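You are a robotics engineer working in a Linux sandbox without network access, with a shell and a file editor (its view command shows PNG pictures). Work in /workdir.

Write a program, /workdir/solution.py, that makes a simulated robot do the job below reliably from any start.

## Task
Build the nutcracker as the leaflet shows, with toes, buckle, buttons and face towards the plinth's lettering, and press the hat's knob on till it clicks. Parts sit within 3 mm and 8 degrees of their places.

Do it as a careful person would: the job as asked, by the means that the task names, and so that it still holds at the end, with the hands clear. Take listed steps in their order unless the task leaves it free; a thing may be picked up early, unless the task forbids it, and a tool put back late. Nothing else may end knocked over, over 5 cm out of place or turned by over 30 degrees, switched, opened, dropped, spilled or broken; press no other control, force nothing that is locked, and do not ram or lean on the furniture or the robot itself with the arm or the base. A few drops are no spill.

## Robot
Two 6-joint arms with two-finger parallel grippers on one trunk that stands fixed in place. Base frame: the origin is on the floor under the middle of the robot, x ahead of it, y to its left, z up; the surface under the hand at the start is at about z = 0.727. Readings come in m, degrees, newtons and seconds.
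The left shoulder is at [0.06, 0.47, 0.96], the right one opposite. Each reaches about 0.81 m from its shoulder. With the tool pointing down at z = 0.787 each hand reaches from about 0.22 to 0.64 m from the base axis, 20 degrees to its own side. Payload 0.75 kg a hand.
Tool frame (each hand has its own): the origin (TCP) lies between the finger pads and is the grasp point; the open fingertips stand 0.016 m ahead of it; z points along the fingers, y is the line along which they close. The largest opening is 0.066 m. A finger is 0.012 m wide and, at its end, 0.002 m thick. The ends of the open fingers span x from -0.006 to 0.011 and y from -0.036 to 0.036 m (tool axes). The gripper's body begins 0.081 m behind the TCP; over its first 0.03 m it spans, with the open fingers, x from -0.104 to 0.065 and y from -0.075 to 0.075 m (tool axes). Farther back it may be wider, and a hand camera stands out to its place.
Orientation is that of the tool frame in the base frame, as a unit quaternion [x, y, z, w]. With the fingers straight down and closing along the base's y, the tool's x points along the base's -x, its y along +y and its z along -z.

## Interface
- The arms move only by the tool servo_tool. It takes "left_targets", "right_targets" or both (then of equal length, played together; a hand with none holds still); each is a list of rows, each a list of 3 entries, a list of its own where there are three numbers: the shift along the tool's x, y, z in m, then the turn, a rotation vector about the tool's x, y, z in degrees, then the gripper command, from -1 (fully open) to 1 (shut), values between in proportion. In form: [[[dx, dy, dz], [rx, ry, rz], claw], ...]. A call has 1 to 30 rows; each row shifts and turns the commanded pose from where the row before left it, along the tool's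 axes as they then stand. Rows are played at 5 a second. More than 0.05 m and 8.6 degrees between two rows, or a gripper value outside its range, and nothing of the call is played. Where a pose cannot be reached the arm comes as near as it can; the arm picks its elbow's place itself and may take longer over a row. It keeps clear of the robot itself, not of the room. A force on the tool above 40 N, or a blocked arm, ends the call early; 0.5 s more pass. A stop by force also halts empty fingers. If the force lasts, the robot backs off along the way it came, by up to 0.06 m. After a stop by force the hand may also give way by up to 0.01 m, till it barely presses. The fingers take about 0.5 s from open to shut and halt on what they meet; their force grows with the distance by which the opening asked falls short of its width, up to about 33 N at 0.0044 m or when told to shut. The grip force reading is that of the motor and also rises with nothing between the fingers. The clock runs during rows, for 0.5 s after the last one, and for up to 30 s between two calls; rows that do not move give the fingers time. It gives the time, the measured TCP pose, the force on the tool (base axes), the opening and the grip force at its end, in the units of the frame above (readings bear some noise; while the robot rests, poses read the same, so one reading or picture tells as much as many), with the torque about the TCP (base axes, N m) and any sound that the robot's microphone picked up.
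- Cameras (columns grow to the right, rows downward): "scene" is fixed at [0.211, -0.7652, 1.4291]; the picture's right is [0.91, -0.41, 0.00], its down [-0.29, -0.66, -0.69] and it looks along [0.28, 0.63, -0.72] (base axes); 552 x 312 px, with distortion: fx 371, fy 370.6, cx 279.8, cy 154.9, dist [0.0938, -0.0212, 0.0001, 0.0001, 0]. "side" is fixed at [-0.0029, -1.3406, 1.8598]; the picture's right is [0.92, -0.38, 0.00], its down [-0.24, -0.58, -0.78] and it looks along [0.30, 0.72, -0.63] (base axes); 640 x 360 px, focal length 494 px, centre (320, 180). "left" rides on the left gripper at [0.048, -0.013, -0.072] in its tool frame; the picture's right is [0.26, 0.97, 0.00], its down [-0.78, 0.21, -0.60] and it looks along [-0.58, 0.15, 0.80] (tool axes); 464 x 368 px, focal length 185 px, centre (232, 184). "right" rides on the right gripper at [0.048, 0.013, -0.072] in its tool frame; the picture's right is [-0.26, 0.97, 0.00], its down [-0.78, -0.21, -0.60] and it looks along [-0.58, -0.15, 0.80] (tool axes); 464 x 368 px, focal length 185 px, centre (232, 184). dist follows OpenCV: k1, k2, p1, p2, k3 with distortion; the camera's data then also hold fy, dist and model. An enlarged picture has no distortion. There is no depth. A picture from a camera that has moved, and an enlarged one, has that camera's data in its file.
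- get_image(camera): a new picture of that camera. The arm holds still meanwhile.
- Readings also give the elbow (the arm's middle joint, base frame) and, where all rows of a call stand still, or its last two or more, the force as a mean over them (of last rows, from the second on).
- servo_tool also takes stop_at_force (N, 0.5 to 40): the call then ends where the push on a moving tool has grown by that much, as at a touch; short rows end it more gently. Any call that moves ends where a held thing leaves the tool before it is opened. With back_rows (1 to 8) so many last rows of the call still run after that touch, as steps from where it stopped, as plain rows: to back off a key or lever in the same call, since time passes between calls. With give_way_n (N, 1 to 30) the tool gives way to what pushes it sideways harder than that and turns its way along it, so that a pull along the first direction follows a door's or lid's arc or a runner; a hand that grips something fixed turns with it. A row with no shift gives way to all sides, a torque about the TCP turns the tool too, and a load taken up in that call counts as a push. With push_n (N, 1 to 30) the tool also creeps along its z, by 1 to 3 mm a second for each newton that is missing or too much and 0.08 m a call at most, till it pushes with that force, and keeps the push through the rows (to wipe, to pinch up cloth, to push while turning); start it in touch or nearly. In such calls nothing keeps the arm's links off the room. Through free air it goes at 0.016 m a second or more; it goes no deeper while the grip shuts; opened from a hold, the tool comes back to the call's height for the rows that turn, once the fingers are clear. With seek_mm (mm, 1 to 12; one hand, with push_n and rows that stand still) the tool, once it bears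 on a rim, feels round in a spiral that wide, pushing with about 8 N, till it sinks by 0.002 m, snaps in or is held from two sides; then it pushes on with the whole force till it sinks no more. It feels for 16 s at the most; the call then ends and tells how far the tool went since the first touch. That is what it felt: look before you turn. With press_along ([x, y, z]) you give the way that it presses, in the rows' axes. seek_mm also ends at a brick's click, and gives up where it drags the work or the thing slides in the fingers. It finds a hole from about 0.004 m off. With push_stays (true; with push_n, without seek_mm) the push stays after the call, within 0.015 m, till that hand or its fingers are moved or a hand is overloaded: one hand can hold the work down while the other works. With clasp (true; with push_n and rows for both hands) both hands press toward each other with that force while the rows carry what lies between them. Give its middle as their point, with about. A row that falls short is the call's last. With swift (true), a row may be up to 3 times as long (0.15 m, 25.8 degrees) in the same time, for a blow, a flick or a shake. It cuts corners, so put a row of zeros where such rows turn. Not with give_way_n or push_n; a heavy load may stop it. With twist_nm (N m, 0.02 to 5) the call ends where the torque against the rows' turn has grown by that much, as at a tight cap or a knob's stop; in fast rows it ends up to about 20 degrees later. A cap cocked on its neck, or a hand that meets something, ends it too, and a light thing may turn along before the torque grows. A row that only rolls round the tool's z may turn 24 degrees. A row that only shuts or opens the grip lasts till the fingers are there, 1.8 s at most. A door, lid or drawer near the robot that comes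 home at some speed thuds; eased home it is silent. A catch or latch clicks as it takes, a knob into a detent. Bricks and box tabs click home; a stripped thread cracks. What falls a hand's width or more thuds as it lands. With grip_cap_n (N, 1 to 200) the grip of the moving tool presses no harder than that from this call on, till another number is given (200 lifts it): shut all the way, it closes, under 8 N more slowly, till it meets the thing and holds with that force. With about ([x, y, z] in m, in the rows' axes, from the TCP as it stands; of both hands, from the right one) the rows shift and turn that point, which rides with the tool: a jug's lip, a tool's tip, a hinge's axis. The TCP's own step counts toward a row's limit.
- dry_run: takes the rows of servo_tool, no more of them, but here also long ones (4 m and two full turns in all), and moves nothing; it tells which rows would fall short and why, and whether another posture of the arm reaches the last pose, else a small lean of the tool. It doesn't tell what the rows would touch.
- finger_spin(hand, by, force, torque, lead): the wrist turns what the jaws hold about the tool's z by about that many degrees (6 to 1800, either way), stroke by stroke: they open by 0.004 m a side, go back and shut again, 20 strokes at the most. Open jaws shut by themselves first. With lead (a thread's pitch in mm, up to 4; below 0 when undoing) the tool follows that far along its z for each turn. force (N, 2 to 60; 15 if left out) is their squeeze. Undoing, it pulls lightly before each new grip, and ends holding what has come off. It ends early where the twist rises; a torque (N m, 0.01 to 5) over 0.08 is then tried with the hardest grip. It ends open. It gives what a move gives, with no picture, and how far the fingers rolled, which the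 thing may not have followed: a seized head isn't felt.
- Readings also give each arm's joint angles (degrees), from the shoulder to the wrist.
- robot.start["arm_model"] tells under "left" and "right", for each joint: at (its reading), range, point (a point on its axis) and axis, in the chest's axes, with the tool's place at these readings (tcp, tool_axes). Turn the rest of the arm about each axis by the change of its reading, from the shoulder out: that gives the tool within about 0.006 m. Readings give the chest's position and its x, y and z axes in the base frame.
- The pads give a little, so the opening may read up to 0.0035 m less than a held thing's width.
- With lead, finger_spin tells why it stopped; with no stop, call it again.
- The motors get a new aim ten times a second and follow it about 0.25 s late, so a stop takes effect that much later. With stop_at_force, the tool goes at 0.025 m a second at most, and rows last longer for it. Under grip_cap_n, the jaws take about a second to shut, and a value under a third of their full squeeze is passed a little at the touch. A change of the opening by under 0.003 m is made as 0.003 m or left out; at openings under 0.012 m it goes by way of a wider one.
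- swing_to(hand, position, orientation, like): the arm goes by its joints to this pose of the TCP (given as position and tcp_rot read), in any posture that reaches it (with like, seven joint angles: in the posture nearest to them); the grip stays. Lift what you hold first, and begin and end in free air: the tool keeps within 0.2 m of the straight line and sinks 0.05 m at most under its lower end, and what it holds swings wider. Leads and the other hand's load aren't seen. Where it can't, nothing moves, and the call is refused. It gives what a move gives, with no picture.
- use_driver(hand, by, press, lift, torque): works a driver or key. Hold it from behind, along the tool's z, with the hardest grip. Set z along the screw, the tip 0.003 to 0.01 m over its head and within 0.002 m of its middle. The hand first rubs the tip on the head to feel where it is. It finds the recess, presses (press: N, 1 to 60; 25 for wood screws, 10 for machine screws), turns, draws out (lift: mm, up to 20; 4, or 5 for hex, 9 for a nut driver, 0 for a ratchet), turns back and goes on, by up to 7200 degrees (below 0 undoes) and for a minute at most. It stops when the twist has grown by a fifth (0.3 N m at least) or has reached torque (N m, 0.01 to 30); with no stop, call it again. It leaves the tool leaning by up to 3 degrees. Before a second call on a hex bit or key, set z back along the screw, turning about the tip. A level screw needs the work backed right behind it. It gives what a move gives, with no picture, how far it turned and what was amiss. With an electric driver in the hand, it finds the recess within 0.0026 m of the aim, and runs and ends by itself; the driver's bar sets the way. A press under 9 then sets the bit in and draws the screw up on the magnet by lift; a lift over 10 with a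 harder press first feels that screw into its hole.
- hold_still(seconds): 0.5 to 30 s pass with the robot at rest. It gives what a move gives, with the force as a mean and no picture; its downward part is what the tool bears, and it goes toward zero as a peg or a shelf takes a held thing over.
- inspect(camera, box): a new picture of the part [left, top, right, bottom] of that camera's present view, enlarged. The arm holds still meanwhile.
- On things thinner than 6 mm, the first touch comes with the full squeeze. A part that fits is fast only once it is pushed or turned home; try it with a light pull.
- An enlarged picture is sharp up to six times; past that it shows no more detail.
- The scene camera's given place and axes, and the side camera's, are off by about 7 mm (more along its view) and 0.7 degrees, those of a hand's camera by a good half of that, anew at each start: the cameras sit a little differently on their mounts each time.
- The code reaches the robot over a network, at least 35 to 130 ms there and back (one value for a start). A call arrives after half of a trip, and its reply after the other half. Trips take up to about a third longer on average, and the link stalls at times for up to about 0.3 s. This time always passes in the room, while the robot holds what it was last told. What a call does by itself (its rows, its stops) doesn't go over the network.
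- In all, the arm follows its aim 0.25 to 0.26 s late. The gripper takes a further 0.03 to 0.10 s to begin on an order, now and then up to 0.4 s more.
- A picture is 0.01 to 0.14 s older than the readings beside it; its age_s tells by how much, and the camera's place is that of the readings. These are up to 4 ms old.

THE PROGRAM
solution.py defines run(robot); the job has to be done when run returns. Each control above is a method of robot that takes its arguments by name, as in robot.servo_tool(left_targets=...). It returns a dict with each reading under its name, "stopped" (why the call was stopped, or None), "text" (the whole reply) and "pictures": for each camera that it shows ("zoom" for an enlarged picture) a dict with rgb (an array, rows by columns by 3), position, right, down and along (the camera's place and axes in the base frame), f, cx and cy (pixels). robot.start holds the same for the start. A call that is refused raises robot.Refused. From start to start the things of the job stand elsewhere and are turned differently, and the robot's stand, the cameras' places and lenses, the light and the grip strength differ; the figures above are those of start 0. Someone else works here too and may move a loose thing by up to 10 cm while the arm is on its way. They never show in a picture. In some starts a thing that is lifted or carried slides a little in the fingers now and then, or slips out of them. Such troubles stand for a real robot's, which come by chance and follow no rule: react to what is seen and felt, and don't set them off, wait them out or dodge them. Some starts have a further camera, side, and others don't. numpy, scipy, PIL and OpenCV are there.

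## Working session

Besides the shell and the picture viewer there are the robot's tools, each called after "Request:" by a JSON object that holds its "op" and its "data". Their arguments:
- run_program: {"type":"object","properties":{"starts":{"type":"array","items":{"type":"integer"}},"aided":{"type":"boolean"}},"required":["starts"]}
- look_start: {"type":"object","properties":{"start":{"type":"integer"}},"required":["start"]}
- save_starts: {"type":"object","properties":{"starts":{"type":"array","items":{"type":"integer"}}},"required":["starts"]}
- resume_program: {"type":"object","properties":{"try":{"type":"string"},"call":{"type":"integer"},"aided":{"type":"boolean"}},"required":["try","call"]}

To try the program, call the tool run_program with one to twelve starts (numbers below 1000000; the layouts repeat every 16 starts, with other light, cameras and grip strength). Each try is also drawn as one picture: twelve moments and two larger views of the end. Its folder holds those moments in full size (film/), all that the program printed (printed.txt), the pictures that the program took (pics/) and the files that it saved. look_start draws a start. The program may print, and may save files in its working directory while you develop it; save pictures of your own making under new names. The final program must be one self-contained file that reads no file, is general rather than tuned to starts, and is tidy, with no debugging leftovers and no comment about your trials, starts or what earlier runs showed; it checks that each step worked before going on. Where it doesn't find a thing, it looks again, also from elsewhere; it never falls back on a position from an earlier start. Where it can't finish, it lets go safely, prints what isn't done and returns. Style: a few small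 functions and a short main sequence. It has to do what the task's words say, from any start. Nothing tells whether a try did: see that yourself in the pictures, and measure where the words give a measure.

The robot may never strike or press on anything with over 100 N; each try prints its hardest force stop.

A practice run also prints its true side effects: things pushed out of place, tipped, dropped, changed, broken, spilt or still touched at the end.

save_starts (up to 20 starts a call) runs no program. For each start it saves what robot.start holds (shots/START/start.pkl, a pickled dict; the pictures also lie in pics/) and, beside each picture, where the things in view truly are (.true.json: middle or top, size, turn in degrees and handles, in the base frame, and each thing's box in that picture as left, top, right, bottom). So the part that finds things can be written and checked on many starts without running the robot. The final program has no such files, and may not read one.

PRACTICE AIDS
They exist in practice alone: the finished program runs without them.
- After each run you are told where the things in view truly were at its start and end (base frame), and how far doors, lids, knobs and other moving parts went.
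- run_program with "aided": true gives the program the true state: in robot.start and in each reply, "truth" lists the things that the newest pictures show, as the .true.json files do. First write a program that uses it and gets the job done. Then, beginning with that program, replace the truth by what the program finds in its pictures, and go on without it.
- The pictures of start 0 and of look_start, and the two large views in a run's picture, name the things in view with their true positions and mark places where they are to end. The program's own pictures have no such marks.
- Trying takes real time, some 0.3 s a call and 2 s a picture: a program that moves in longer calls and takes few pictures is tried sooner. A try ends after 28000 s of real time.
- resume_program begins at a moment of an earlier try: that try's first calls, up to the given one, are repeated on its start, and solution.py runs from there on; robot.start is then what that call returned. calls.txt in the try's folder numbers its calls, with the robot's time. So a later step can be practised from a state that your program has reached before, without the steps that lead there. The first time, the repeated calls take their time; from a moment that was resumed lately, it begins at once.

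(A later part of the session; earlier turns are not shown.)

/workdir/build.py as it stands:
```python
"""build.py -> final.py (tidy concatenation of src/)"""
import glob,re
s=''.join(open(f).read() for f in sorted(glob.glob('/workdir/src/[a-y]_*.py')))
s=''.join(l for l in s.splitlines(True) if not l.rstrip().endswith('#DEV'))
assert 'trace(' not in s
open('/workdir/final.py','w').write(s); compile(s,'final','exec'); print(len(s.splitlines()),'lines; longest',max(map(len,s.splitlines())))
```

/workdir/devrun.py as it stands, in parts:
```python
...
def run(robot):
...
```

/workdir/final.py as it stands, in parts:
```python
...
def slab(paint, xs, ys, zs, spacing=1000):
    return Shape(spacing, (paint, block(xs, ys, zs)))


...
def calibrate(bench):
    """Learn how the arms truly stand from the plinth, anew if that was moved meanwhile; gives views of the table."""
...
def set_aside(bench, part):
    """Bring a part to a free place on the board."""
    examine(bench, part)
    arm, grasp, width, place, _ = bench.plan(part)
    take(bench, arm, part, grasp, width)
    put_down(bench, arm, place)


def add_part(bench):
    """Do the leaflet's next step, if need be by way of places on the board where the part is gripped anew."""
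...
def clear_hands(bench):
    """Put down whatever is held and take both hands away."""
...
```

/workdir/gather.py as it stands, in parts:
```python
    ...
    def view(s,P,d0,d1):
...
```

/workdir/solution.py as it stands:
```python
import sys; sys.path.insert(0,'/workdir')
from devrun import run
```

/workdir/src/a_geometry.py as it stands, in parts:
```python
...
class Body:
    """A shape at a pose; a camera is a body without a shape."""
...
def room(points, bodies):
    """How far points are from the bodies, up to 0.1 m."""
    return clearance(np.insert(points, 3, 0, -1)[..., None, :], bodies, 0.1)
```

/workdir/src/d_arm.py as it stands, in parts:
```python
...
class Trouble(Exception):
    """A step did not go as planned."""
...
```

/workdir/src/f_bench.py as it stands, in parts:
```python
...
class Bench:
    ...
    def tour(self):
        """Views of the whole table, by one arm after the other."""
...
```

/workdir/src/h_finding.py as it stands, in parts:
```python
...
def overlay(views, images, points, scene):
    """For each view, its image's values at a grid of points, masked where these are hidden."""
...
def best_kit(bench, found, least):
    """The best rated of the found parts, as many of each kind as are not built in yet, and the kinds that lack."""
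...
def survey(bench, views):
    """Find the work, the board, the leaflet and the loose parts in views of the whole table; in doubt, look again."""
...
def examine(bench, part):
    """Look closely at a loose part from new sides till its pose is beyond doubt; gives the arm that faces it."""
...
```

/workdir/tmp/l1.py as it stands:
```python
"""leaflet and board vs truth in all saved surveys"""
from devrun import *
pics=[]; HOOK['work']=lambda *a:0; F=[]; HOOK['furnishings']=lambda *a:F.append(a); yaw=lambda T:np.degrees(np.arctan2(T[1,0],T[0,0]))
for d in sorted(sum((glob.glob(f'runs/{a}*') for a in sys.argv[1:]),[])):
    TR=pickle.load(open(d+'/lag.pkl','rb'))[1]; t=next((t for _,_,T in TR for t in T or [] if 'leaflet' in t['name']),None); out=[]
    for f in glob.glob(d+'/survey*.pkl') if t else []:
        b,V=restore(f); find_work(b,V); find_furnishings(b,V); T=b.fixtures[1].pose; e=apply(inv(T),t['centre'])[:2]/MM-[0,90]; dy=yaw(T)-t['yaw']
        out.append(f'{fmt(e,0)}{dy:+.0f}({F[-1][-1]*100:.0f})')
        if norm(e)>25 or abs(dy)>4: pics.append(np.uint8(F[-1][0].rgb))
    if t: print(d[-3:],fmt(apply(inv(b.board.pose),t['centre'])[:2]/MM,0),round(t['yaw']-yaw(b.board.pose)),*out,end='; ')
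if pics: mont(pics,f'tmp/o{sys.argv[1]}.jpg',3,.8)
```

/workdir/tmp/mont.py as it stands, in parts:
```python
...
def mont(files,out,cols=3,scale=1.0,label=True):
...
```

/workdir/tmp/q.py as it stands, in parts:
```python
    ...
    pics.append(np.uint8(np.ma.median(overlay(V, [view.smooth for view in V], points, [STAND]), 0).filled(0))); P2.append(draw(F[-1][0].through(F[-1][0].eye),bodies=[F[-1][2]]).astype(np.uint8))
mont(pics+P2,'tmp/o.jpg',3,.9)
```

```bash
cd /workdir && cat > tmp/e.py <<'E'
import sys; sys.path.insert(0,'tmp'); from ed import ed
ed('h',("    rgb = np.ma.median(overlay","    above = View"),'''    rgb = np.ma.median(overlay(views, [view.smooth for view in views], points, [STAND]), 0)
    warmth = np.ma.log((rgb[..., 0] + 10) / (rgb[..., 2] + 10))
    woody = np.interp(warmth.data - np.percentile(warmth.compressed(), 85), (-0.4, -0.05), (0, 1))
    woody = woody[tuple(ndimage.distance_transform_edt(warmth.mask, return_indices=True)[1])][..., None]
    rgb = woody * PAINTS['table'] + (1 - woody) * PAINTS['grey']
''',"slab('white', (-210, 210), (0, 100), (0, 10), 5)","slab('grey', (-210, 210), (0, 100), (0, 10), 5)",
"    bench.fixtures = [STAND, Body(LEAFLET","""    if seen < SEEN:
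        raise Trouble('the leaflet is not to be seen')
    bench.fixtures = [STAND, Body(LEAFLET""",
("        for part in bench.loose[len(best_kit","        if not best_kit(bench, found, SURE)[1]:"),'''        if again or not best_kit(bench, found, SEEN)[1]:
            for part in bench.loose[len(best_kit(bench, found, SURE)[0]):]:
                with contextlib.suppress(Trouble):
                    examine(bench, part)
                    found.append((1.0, part))
''')
ed('j',("    survey(bench, calibrate(bench))","def run("),'''    views, troubles, lost = calibrate(bench), collections.Counter(), True
    while len(bench.built) < len(STEPS) and troubles[len(bench.built)] < 5:
        try:
            if lost and troubles:
                clear_hands(bench)
                views = bench.tour()
            if lost:
                survey(bench, views)
                lost = False
            if not bench.built and not troubles:  # a part that leans on the robot's stand could slide under it
                for part in [part for part in bench.loose if room(part.corners, [STAND]).min() < 8 * MM]:
                    set_aside(bench, part)
            add_part(bench)
        except Trouble as trouble:
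            print(f'Trouble: {trouble}.')
            troubles[len(bench.built)] += 1
            lost = True


''')
E
./py tmp/e.py && (./py tmp/l1.py 031 033 > tmp/a.txt & ./py tmp/l1.py 032 030 > tmp/b.txt; wait); cat tmp/a.txt | cut -c1-900; echo; cat tmp/b.txt | cut -c1-600
```

```text
131 [122 288] 2 [1 -3]+1(41) [2 -4]+1(43); 133 [64 355] 13 [-4 12]+0(45) [-7 12]+0(45); 134 [140 304] -5 [-11 7]-1(44); 136 [144 314] 1 [4 12]-0(45) [3 12]-0(47); 137 [178 322] -4 [-4 9]-0(44); 141 [157 310] -6 [-3 9]-0(44) [-8 9]-0(45); 142 [115 363] 10 [-10 8]-0(42) [-8 8]-0(42); 143 [93 344] -14 [-9 11]-1(43); 161 [215 309] -3 [-7 15]-1(41); 165 [64 355] 13 [-9 13]+0(47) [-9 13]+0(46) [-8 12]+0(48) [-8 13]+0(49); 166 [140 304] -5 [-12 7]-1(44) [-11 7]-1(46); 168 [143 314] 1 [0 14]-0(46) [1 13]-0(46); 169 [178 322] -4 [-3 9]-0(46) [-4 9]-0(46); 173 [156 310] -6 [-10 9]-0(46) [-9 9]-0(44) [-9 9]-0(47) [-9 10]-0(46) [-9 9]-0(47); 174 [115 363] 10 [-6 7]+0(42); 175 [94 344] -15 [-8 12]-1(41) [-9 12]-1(45); 

t34 [98 343] -4 [-13 4]-1(42) [-5 4]-1(43) [-12 4]-1(41) [-4 4]-1(43); t37 [64 356] 13 [-7 12]+0(46) [-7 12]+0(43) [-8 12]+0(43); t42 [102 377] 11 [1 18]-0(46) [1 17]-0(46); t45 [156 311] -6 [-5 9]-0(43) [-9 9]-0(42) [-4 9]-0(42) [-8 9]-0(50) [-9 9]-0(46); t46 [114 364] 10 [-10 9]+0(42) [-7 9]+0(42); t47 [92 344] -14 [-11 12]-1(42) [-10 11]-1(45) [-10 11]-1(47); 144 [117 359] 17 [-4 9]-0(43); 145 [216 309] -3 [-9 14]-1(42); 146 [99 344] -4 [-10 7]-0(41) [-2 6]-1(45); 148 [185 371] 16 [-6 12]-1(44) [-6 12]-1(45); 151 [114 402] 11 [4 12]+0(46) [3 11]+0(47) [3 12]+0(46); 154 [102 377] 11 [4 15]+0
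```

```bash
cd /workdir && (timeout 560 ./py tmp/dry.py 18 24 29 31 > tmp/a.txt 2>&1 & timeout 560 ./py tmp/dry.py 5 30 26 19 > tmp/b.txt 2>&1; wait); cat tmp/a.txt tmp/b.txt
```

```text
18 L2: boot:L80f(4.9)> chest:R30(5.6)> drum:L20(4.4)> | t1474 n755 low-1 cpu72
24 L8: arm:R30(4.5)> knob:L100fs(15.4)> | t1352 n719 low2 cpu62
29 L13: skirt:RP50s(10.3)> | t1333 n693 low-1 cpu49
31 L15: boot:L80fs(6.6)> skirt:LP60(8.7)> chest:R20(3.9)> | t1441 n757 low0 cpu66
5 L5: boot:L40f(3.8)> leg:L50s(5.3)> skirt:LP50(9.3)> head:R110f(7.1)> head:R50(3.4)> drum:L70s(8.0) | t1643 n840 low-0 cpu92
30 L14: head:L110s(14.7)> | t1337 n690 low2 cpu64
26 L10: knob:R90fs(12.0)> drum:L20(3.4)> | t1378 n710 low-1 cpu56
19 L3: boot:L100fs(10.0)> boot:L50s(4.8)> | t1312 n701 low2 cpu57
```

```bash
cd /workdir && ./py build.py && cp final.py solution.py && ./py -m pyflakes solution.py 2>&1 | head; df -h /workdir | tail -1; du -sh runs
```

```text
1642 lines; longest 134
python3.13: No module named pyflakes
/dev/vda        252G   14G   69G  17% /
11G	runs
```

Request:
{"op": "run_program", "data": {"starts": [176,178,179,181,184,189,190,191]}}

```text
start 176: the program ran to its end; ended at 1734 s after 1048 calls; force stops 0; side effects: none; picture: runs/034_start176/film.png
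truly, at the start (base frame, m): green plinth middle [0.448, -0.062, 0.805], turned -98.0 degrees; black boot middle [0.615, 0.224, 0.764], turned 9.0 degrees; white leg middle [0.469, 0.086, 0.763], turned -98.0 degrees; black boot middle [0.515, 0.076, 0.764], turned -3.0 degrees; white leg middle [0.333, 0.151, 0.763], turned -113.0 degrees; belted coat skirt middle [0.622, 0.148, 0.76], turned -21.0 degrees; red chest middle [0.542, -0.226, 0.776], turned -164.0 degrees; red arm middle [0.252, -0.418, 0.77], turned -154.0 degrees; red arm middle [0.582, -0.322, 0.77], turned 20.0 degrees; painted head middle [0.396, -0.197, 0.769], turned 39.0 degrees; tall black hat middle [0.308, -0.144, 0.767], turned 136.0 degrees; blue drum middle [0.554, 0.251, 0.761], turned -44.0 degrees; gold hat knob middle [0.355, -0.054, 0.751], turned -75.0 degrees; grey project board middle [0.448, -0.062, 0.737], turned -98.0 degrees
truly, at the end (base frame, m): green plinth middle [0.45, -0.063, 0.805], turned -98.0 degrees; black boot middle [0.451, -0.077, 0.793], turned -98.0 degrees; white leg middle [0.462, -0.051, 0.834], turned -175.0 degrees; black boot middle [0.454, -0.05, 0.793], turned -97.0 degrees; white leg middle [0.458, -0.079, 0.834], turned -93.0 degrees; belted coat skirt middle [0.46, -0.064, 0.872], turned -99.0 degrees; red chest middle [0.46, -0.064, 0.912], turned -99.0 degrees; red arm middle [0.454, -0.102, 0.91], turned 27.0 degrees; red arm middle [0.466, -0.026, 0.91], turned 11.0 degrees; painted head middle [0.457, -0.063, 0.959], turned -100.0 degrees; tall black hat middle [0.46, -0.064, 1.0], turned 46.0 degrees; blue drum middle [0.417, -0.114, 0.783], turned -25.0 degrees; gold hat knob middle [0.46, -0.064, 1.028], turned 168.0 degrees
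The nutcracker is built and its knob has clicked.

start 178: the program ran to its end; ended at 2479 s after 1474 calls; force stops 0; side effects: none; picture: runs/034_start178/film.png
truly, at the start (base frame, m): green plinth middle [0.492, 0.085, 0.802], turned -1.0 degrees; black boot middle [0.425, 0.37, 0.76], turned -121.0 degrees; white leg middle [0.485, 0.276, 0.759], turned -97.0 degrees; black boot middle [0.284, 0.11, 0.738], turned -100.0 degrees; white leg middle [0.358, 0.208, 0.759], turned -107.0 degrees; belted coat skirt middle [0.634, 0.454, 0.752], turned 21.0 degrees; red chest middle [0.572, -0.097, 0.773], turned 108.0 degrees; red arm middle [0.29, -0.224, 0.766], turned 25.0 degrees; red arm middle [0.522, -0.254, 0.766], turned 115.0 degrees; painted head middle [0.471, -0.084, 0.765], turned 15.0 degrees; tall black hat middle [0.302, -0.017, 0.764], turned 160.0 degrees; blue drum middle [0.563, 0.47, 0.745], turned 161.0 degrees; gold hat knob middle [0.359, -0.068, 0.747], turned 174.0 degrees; grey project board middle [0.467, 0.127, 0.733], turned -97.0 degrees
truly, at the end (base frame, m): green plinth middle [0.495, 0.082, 0.802], turned -2.0 degrees; black boot middle [0.51, 0.084, 0.79], turned -2.0 degrees; white leg middle [0.51, 0.092, 0.831], turned -19.0 degrees; black boot middle [0.481, 0.086, 0.79], turned -3.0 degrees; white leg middle [0.481, 0.093, 0.831], turned -170.0 degrees; belted coat skirt middle [0.496, 0.093, 0.868], turned -2.0 degrees; red chest middle [0.496, 0.093, 0.908], turned -2.0 degrees; red arm middle [0.535, 0.091, 0.907], turned -18.0 degrees; red arm middle [0.458, 0.094, 0.907], turned 171.0 degrees; painted head middle [0.496, 0.09, 0.956], turned -2.0 degrees; tall black hat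 middle [0.496, 0.093, 0.997], turned -134.0 degrees; blue drum middle [0.549, 0.055, 0.779], turned 20.0 degrees; gold hat knob middle [0.496, 0.093, 1.025], turned -167.0 degrees
Trouble: the boot is no longer in its place.
Trouble: the boot is no longer in its place.
Trouble: the leg is not where it was seen.
The nutcracker is built and its knob has clicked.

start 179: the program ran to its end; ended at 2052 s after 1223 calls; force stops 0; side effects: none; picture: runs/034_start179/film.png
truly, at the start (base frame, m): green plinth middle [0.425, 0.022, 0.795], turned -162.0 degrees; black boot middle [0.614, 0.256, 0.731], turned 126.0 degrees; white leg middle [0.39, 0.142, 0.752], turned -145.0 degrees; black boot middle [0.378, 0.203, 0.753], turned 15.0 degrees; white leg middle [0.554, 0.314, 0.752], turned 86.0 degrees; belted coat skirt middle [0.498, 0.207, 0.75], turned 163.0 degrees; red chest middle [0.58, -0.095, 0.766], turned 110.0 degrees; red arm middle [0.331, -0.343, 0.759], turned -7.0 degrees; red arm middle [0.454, -0.361, 0.759], turned -171.0 degrees; painted head middle [0.482, -0.194, 0.758], turned -143.0 degrees; tall black hat middle [0.415, -0.12, 0.757], turned 146.0 degrees; blue drum middle [0.321, 0.274, 0.75], turned -108.0 degrees; gold hat knob middle [0.307, -0.079, 0.74], turned 87.0 degrees; grey project board middle [0.437, 0.004, 0.726], turned -86.0 degrees
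truly, at the end (base frame, m): green plinth middle [0.426, 0.019, 0.795], turned -162.0 degrees; black boot middle [0.414, 0.012, 0.783], turned -163.0 degrees; white leg middle [0.443, 0.014, 0.824], turned -156.0 degrees; black boot middle [0.441, 0.021, 0.783], turned -165.0 degrees; white leg middle [0.416, 0.005, 0.824], turned 78.0 degrees; belted coat skirt middle [0.429, 0.009, 0.862], turned -162.0 degrees; red chest middle [0.43, 0.009, 0.902], turned -163.0 degrees; red arm middle [0.467, 0.021, 0.9], turned 81.0 degrees; red arm middle [0.392, -0.002, 0.9], turned 148.0 degrees; painted head middle [0.429, 0.012, 0.949], turned -163.0 degrees; tall black hat middle [0.43, 0.009, 0.99], turned 124.0 degrees; blue drum middle [0.366, 0.026, 0.772], turned -90.0 degrees; gold hat knob middle [0.43, 0.009, 1.018], turned -88.0 degrees
The nutcracker is built and its knob has clicked.

start 181: the program ran to its end; ended at 2119 s after 1237 calls; force stops 0; side effects: none; picture: runs/034_start181/film.png
truly, at the start (base frame, m): green plinth middle [0.471, -0.029, 0.795], turned -122.0 degrees; black boot middle [0.589, 0.09, 0.754], turned -115.0 degrees; white leg middle [0.513, 0.114, 0.753], turned -36.0 degrees; black boot middle [0.408, 0.124, 0.754], turned -178.0 degrees; white leg middle [0.481, 0.321, 0.732], turned -126.0 degrees; belted coat skirt middle [0.692, 0.092, 0.75], turned 11.0 degrees; red chest middle [0.437, -0.191, 0.766], turned -122.0 degrees; red arm middle [0.26, -0.345, 0.76], turned -152.0 degrees; red arm middle [0.391, -0.39, 0.76], turned 71.0 degrees; painted head middle [0.573, -0.252, 0.739], turned 62.0 degrees; tall black hat middle [0.284, -0.103, 0.757], turned -167.0 degrees; blue drum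 middle [0.662, 0.28, 0.737], turned -36.0 degrees; gold hat knob middle [0.361, -0.025, 0.741], turned 43.0 degrees; nutcracker leaflet middle [0.733, -0.276, 0.853], turned -109.0 degrees; grey project board middle [0.471, -0.029, 0.727], turned -122.0 degrees; green t-shirt middle [0.464, -0.66, 0.754], its own corners (two of the hem, then the upper outer ends) [[0.405, -0.63, 0.722], [0.448, -0.652, 0.722], [0.44, -0.762, 0.722], [0.457, -0.569, 0.722]], the middle of its top edge [0.524, -0.712, 0.722], 19% lying open
truly, at the end (base frame, m): green plinth middle [0.473, -0.03, 0.795], turned -121.0 degrees; black boot middle [0.468, -0.043, 0.784], turned -121.0 degrees; white leg middle [0.488, -0.023, 0.825], turned -117.0 degrees; black boot middle [0.482, -0.019, 0.784], turned -121.0 degrees; white leg middle [0.474, -0.047, 0.825], turned 23.0 degrees; belted coat skirt middle [0.481, -0.035, 0.862], turned -121.0 degrees; red chest middle [0.481, -0.035, 0.902], turned -121.0 degrees; red arm middle [0.461, -0.068, 0.9], turned 87.0 degrees; red arm middle [0.501, -0.001, 0.9], turned 30.0 degrees; painted head middle [0.478, -0.034, 0.949], turned -120.0 degrees; tall black hat middle [0.481, -0.035, 0.99], turned 113.0 degrees; blue drum middle [0.422, -0.064, 0.773], turned -20.0 degrees; gold hat knob middle [0.481, -0.035, 1.018], turned -157.0 degrees
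The nutcracker is built and its knob has clicked.

start 184: the program ran to its end; ended at 1851 s after 1149 calls; force stops 0; side effects: none; picture: runs/034_start184/film.png
truly, at the start (base frame, m): green plinth middle [0.335, 0.188, 0.813], turned 27.0 degrees; black boot middle [0.289, 0.384, 0.772], turned -115.0 degrees; white leg middle [0.319, 0.3, 0.771], turned -31.0 degrees; black boot middle [0.431, 0.356, 0.772], turned -142.0 degrees; white leg middle [0.191, 0.407, 0.771], turned 16.0 degrees; belted coat skirt middle [0.393, 0.42, 0.768], turned 21.0 degrees; red chest middle [0.532, 0.025, 0.784], turned 29.0 degrees; red arm middle [0.604, -0.128, 0.778], turned -21.0 degrees; red arm middle [0.524, -0.138, 0.778], turned -33.0 degrees; painted head middle [0.323, -0.036, 0.777], turned 139.0 degrees; tall black hat middle [0.517, 0.26, 0.775], turned -93.0 degrees; blue drum middle [0.324, 0.476, 0.769], turned 36.0 degrees; gold hat knob middle [0.55, 0.108, 0.759], turned 176.0 degrees; grey project board middle [0.379, 0.202, 0.745], turned -77.0 degrees
truly, at the end (base frame, m): green plinth middle [0.336, 0.189, 0.813], turned 26.0 degrees; black boot middle [0.348, 0.197, 0.802], turned 28.0 degrees; white leg middle [0.319, 0.191, 0.843], turned -125.0 degrees; black boot middle [0.323, 0.185, 0.802], turned 26.0 degrees; white leg middle [0.344, 0.204, 0.843], turned 30.0 degrees; belted coat skirt middle [0.332, 0.198, 0.88], turned 27.0 degrees; red chest middle [0.332, 0.198, 0.92], turned 27.0 degrees; red arm middle [0.366, 0.215, 0.918], turned 26.0 degrees; red arm middle [0.297, 0.18, 0.918], turned -35.0 degrees; painted head middle [0.333, 0.195, 0.967], turned 27.0 degrees; tall black hat middle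 [0.332, 0.197, 1.008], turned -116.0 degrees; blue drum middle [0.397, 0.191, 0.791], turned 131.0 degrees; gold hat knob middle [0.332, 0.197, 1.036], turned 75.0 degrees
The nutcracker is built and its knob has clicked.

start 189: the program ran to its end; ended at 2111 s after 1262 calls; force stops 0; side effects: none; picture: runs/034_start189/film.png
truly, at the start (base frame, m): green plinth middle [0.446, 0.041, 0.809], turned -168.0 degrees; black boot middle [0.583, 0.083, 0.767], turned 136.0 degrees; white leg middle [0.483, 0.151, 0.766], turned -83.0 degrees; black boot middle [0.462, 0.232, 0.767], turned -63.0 degrees; white leg middle [0.299, 0.172, 0.745], turned -87.0 degrees; belted coat skirt middle [0.642, -0.004, 0.764], turned 5.0 degrees; red chest middle [0.625, -0.204, 0.78], turned -94.0 degrees; red arm middle [0.637, -0.371, 0.773], turned 139.0 degrees; red arm middle [0.485, -0.287, 0.777], turned -83.0 degrees; painted head middle [0.501, -0.095, 0.772], turned 92.0 degrees; tall black hat middle [0.414, -0.226, 0.771], turned -172.0 degrees; blue drum middle [0.569, 0.327, 0.764], turned -132.0 degrees; gold hat knob middle [0.547, -0.192, 0.754], turned -148.0 degrees; grey project board middle [0.502, 0.003, 0.74], turned -83.0 degrees
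truly, at the end (base frame, m): green plinth middle [0.449, 0.039, 0.809], turned -169.0 degrees; black boot middle [0.463, 0.039, 0.797], turned -169.0 degrees; white leg middle [0.465, 0.032, 0.838], turned -2.0 degrees; black boot middle [0.436, 0.034, 0.797], turned -169.0 degrees; white leg middle [0.437, 0.027, 0.838], turned 158.0 degrees; belted coat skirt middle [0.451, 0.029, 0.875], turned -170.0 degrees; red chest middle [0.45, 0.029, 0.915], turned -171.0 degrees; red arm middle [0.412, 0.023, 0.914], turned 162.0 degrees; red arm middle [0.489, 0.035, 0.914], turned 5.0 degrees; painted head middle [0.45, 0.032, 0.963], turned -171.0 degrees; tall black hat middle [0.45, 0.029, 1.003], turned -94.0 degrees; blue drum middle [0.391, 0.053, 0.786], turned -173.0 degrees; gold hat knob middle [0.45, 0.029, 1.032], turned -76.0 degrees
The nutcracker is built and its knob has clicked.

start 190: the program ran to its end; ended at 1999 s after 1146 calls; force stops 0; side effects: none; picture: runs/034_start190/film.png
truly, at the start (base frame, m): green plinth middle [0.444, 0.111, 0.799], turned 83.0 degrees; black boot middle [0.394, 0.322, 0.757], turned -150.0 degrees; white leg middle [0.391, 0.252, 0.757], turned 38.0 degrees; black boot middle [0.279, 0.094, 0.757], turned -60.0 degrees; white leg middle [0.21, 0.297, 0.735], turned -93.0 degrees; belted coat skirt middle [0.471, 0.314, 0.754], turned 17.0 degrees; red chest middle [0.491, -0.099, 0.77], turned -7.0 degrees; red arm middle [0.485, -0.279, 0.763], turned -35.0 degrees; red arm middle [0.585, -0.244, 0.763], turned -140.0 degrees; painted head middle [0.63, 0.069, 0.744], turned 104.0 degrees; tall black hat middle [0.329, -0.051, 0.761], turned 84.0 degrees; blue drum middle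 [0.363, 0.449, 0.74], turned 7.0 degrees; gold hat knob middle [0.38, -0.045, 0.744], turned -27.0 degrees; grey project board middle [0.413, 0.089, 0.73], turned -83.0 degrees
truly, at the end (base frame, m): green plinth middle [0.445, 0.109, 0.799], turned 83.0 degrees; black boot middle [0.445, 0.124, 0.787], turned 85.0 degrees; white leg middle [0.433, 0.096, 0.828], turned 101.0 degrees; black boot middle [0.441, 0.096, 0.787], turned 83.0 degrees; white leg middle [0.437, 0.124, 0.828], turned 8.0 degrees; belted coat skirt middle [0.435, 0.11, 0.866], turned 82.0 degrees; red chest middle [0.435, 0.11, 0.906], turned 82.0 degrees; red arm middle [0.44, 0.148, 0.904], turned -11.0 degrees; red arm middle [0.43, 0.072, 0.904], turned -68.0 degrees; painted head middle [0.438, 0.109, 0.953], turned 81.0 degrees; tall black hat middle [0.434, 0.11, 0.994], turned 93.0 degrees; blue drum middle [0.477, 0.161, 0.776], turned -157.0 degrees; gold hat knob middle [0.434, 0.11, 1.022], turned -100.0 degrees
The nutcracker is built and its knob has clicked.

start 191: the program ran to its end; ended at 2229 s after 1299 calls; force stops 0; side effects: none; picture: runs/034_start191/film.png
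truly, at the start (base frame, m): green plinth middle [0.448, 0.098, 0.8], turned 113.0 degrees; black boot middle [0.294, 0.168, 0.737], turned -74.0 degrees; white leg middle [0.464, 0.247, 0.758], turned -33.0 degrees; black boot middle [0.36, 0.268, 0.759], turned -16.0 degrees; white leg middle [0.295, 0.078, 0.737], turned 91.0 degrees; belted coat skirt middle [0.631, 0.07, 0.752], turned -95.0 degrees; red chest middle [0.547, -0.104, 0.771], turned -94.0 degrees; red arm middle [0.528, -0.294, 0.765], turned -152.0 degrees; red arm middle [0.401, -0.275, 0.765], turned 96.0 degrees; painted head middle [0.476, -0.117, 0.764], turned -148.0 degrees; tall black hat middle [0.338, -0.046, 0.763], turned -172.0 degrees; blue drum middle [0.592, 0.397, 0.756], turned 49.0 degrees; gold hat knob middle [0.494, -0.039, 0.746], turned -6.0 degrees; grey project board middle [0.472, 0.092, 0.732], turned -94.0 degrees
truly, at the end (base frame, m): green plinth middle [0.446, 0.098, 0.8], turned 111.0 degrees; black boot middle [0.449, 0.084, 0.789], turned 111.0 degrees; white leg middle [0.442, 0.081, 0.83], turned -115.0 degrees; black boot middle [0.439, 0.111, 0.789], turned 110.0 degrees; white leg middle [0.432, 0.108, 0.83], turned -146.0 degrees; belted coat skirt middle [0.437, 0.095, 0.867], turned 112.0 degrees; red chest middle [0.437, 0.095, 0.907], turned 113.0 degrees; red arm middle [0.422, 0.132, 0.906], turned -161.0 degrees; red arm middle [0.452, 0.059, 0.906], turned 57.0 degrees; painted head middle [0.44, 0.097, 0.955], turned 112.0 degrees; tall black hat middle [0.437, 0.095, 0.995], turned -150.0 degrees; blue drum middle [0.45, 0.159, 0.778], turned 3.0 degrees; gold hat knob middle [0.437, 0.095, 1.023], turned -166.0 degrees
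The nutcracker is built and its knob has clicked.
```

```bash
cd /workdir && cp solution.py tmp/solution_v1.py && ls runs/034_start178 && ls runs/034_start178/pics | wc -l && ls runs/034_start178/pics | head -4 && sed -n 1,3p runs/034_start178/calls.txt | cut -c1-200 && cat runs/034_start178/printed.txt | cut -c1-200; grep -n inspect runs/034_start178/calls.txt | awk -F: '{printf "%s ",$1}' | cut -c1-1500
```

```text
calls.txt
film
film.png
pics
printed.txt
solution.py
830
000_left.json
000_left.png
000_right.json
000_right.png
1 4.6 s servo_tool
2 5.3 s swing_to
3 9.3 s servo_tool
Trouble: the boot is no longer in its place.
Trouble: the boot is no longer in its place.
Trouble: the leg is not where it was seen.
The nutcracker is built and its knob has clicked.
6 7 8 9 13 14 15 16 19 20 21 22 25 26 27 28 31 32 33 34 41 42 43 44 48 49 50 51 54 55 56 57 60 61 62 63 66 67 68 69 75 79 85 89 94 100 106 111 115 118 123 128 134 139 144 150 154 161 168 171 174 180 181 182 183 187 188 189 190 193 194 195 196 199 200 201 202 205 206 207 208 215 216 217 218 222 223 224 225 228 229 230 231 234 235 236 237 240 241 242 243 249 255 261 264 267 273 276 282 283 284 285 289 290 291 292 295 296 297 298 301 302 303 304 307 308 309 310 317 318 319 320 324 325 326 327 330 331 332 333 336 337 338 339 342 343 344 345 351 355 362 366 372 378 381 387 395 412 418 424 430 445 446 447 448 451 452 453 454 486 490 494 495 496 497 504 508 512 518 534 535 536 537 540 541 542 543 575 578 582 583 584 585 595 601 607 608 609 610 614 615 616 617 620 621 622 623 626 627 628 629 632 633 634 635 642 643 644 645 649 650 651 652 655 656 657 658 661 662 663 664 667 668 669 670 673 680 686 693 704 705 706 707 710 711 712 713 734 735 736 737 743 747 752 759 770 771 772 773 777 778 779 780 804 805 806 807 814 818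 823 830 845 846 847 848 851 852 853 854 874 880 883 884 885 886 891 896 901 907 916 937 942 950 957 969 970 971 972 975 976 977 978 999 1005 1008 1009 1010 1011 1017 1022 1025 1032 1043 1044 1045 1046 1049 1050 1051 1052 1074 1075 1076 1077 1085 1090 1093 1100 1112 1113 1114 1115 1118 1119 1120 1121 1147 1148 1149 1150 1157 1164 1172 1179 1190 1191 1192 1193 1196 1197 1198 1199 1215 1221 1225 1226 1227 1228 1236 1244 1251 1258 1269 1270 1271 1272 1275 1276 1277 1278 12
```

View /workdir/runs/034_start178/film.png

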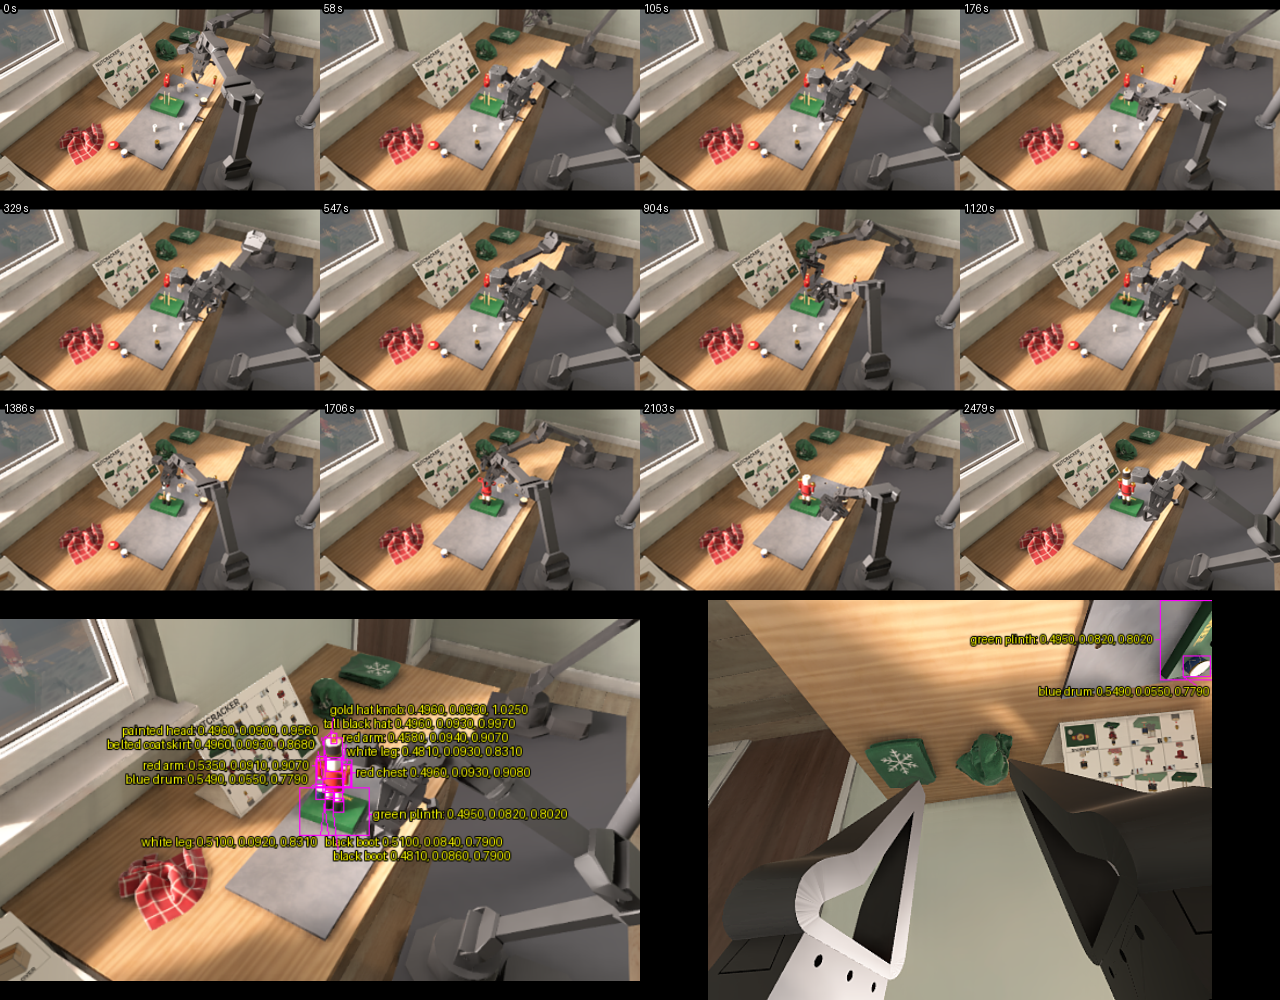

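```bash
cd /workdir && cat > tmp/pc.py <<'E'
"""pc.py RUNDIR cols scale call.. : the pictures that these calls took"""
import sys,glob,cv2,numpy as np; sys.path.insert(0,'tmp'); from mont import mont
d=glob.glob(f'runs/{sys.argv[1].replace("_","_start")}')[0]; calls=[int(l.split()[0]) for l in open(d+'/calls.txt') if 'inspect' in l]; F=sorted(glob.glob(d+'/pics/*zoom*.png'),key=lambda f:int(f.split('/')[-1].split('_')[0])); P=[]
print(len(calls),len(F),F[:2])
for c in map(int,sys.argv[4:]):
    im=cv2.imread(F[calls.index(c)])[...,::-1].copy(); cv2.putText(im,str(c),(5,25),0,.9,(255,0,255),2); P.append(im)
mont(P,'tmp/o.jpg',int(sys.argv[2]),float(sys.argv[3]))
E
./py tmp/pc.py 034_178 6 .6 150 154 161 168 171 174 249 255 261 264 267 273 276 351 355 362 366 372 378 381 387 395 595 601
```

```text
411 411 ['runs/034_start178/pics/008_zoom.png', 'runs/034_start178/pics/009_zoom.png']
```

View /workdir/tmp/o.jpg

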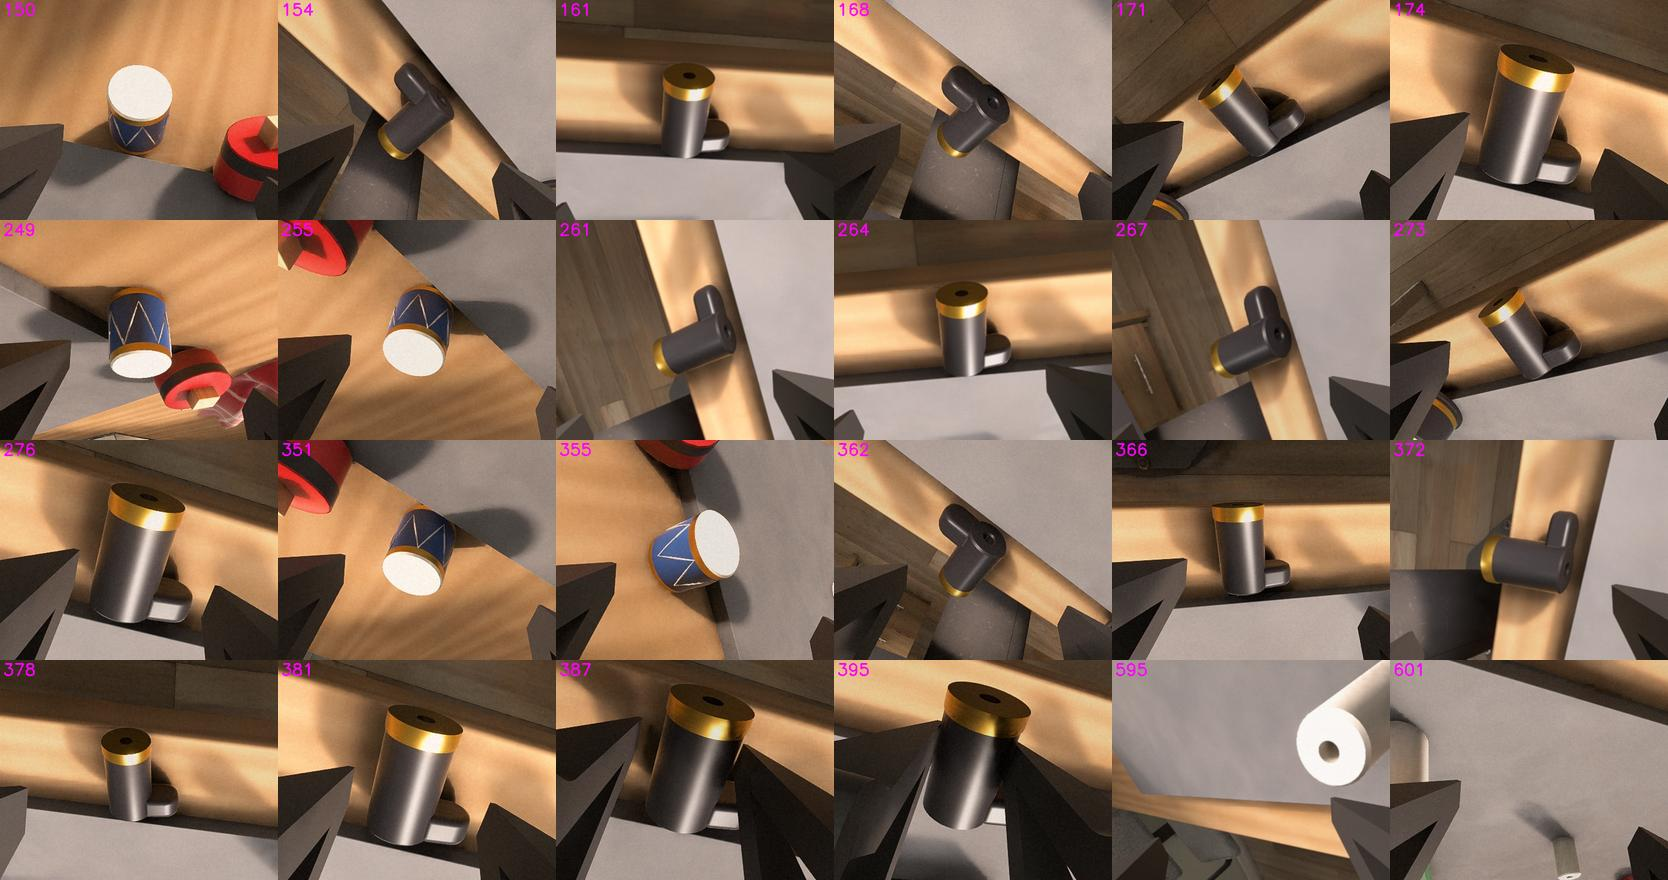

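```bash
cd /workdir && cp tmp/solution_dev.py solution.py && cat solution.py && cat tmp/audit.py
```

```text
import sys; sys.path.insert(0,'/workdir')
from devrun import run
"""audit.py RUN..: anomalies only"""
import sys,glob,re,numpy as np
V=lambda s:[np.array(x.split(),float) for x in re.findall(r'\[([^\]]*)\]',s)]; N=np.linalg.norm
for d in sorted(sum((glob.glob(f'/workdir/runs/{a}*') for a in sys.argv[1:]),[])):
    out=[]; step=''; plans=[]; n=dict(settle=0,stir=0,near=0); last=0
    for l in open(d+'/log.txt'):
        w=l.split()
        if w[0]=='==':
            if len(plans)>2: out.append('>'.join(plans))
            if n['stir']>1: out.append(f"{step}:stir{n['stir']}")
            if n['near']>4: out.append(f"{step}:tries{n['near']//4}")
            step=w[2]; plans=[]; n=dict(settle=0,stir=0,near=0)
            if w[1]=='end': out.append('c'+w[3])
        elif w[0]=='plan': plans.append(w[1])
        elif w[0] in n: n[w[0]]+=1; last=V(l)[0]
        elif w[0]=='grip':
            if n['settle']>5: out.append(f'{step}:settle{last}')
            n['settle']=0
            if abs(float(w[1])-float(w[2])-.0015)>.003: out.append(f'{step}:grip{w[1]}/{w[2]}')
        elif w[0]=='SITS':
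            v=V(l)[0]
            if N(v[:3])>1.5 or v[3]>3.5: out.append(l.strip())
        elif w[0][:3]=='obs':
            r=[float(x) for x in re.findall(r':(\d\.\d+)',l)]; v=V(l)
            if min(r)<.33 or w[1]!='examine' and any(N(x[:3])>4 or N(x[3:])>6 for x in v): out.append(f"{w[0][3:]}{w[1][0]}:{w[2].split(':')[0]}{'/'.join(f'{x*100:.0f}' for x in r)}({max(N(x[:3]) for x in v):.0f}mm{max(N(x[3:]) for x in v):.0f}d)")
        elif w[0]=='press' and int(w[1])>16: out.append('press'+w[1])
        elif w[0]=='votes': out.append(l.strip())
        elif w[0]=='VERDICT': out.append('OK' if w[1]=='OK' else l.strip())
        elif w[0] in ('Trouble:','Stopped:','CRASH','REFUSED') or w[0]=='SOUND' and 'snap' not in l: out.append(l.strip())
    print(d[-7:].lstrip('start'),'|',' ; '.join(out))
```

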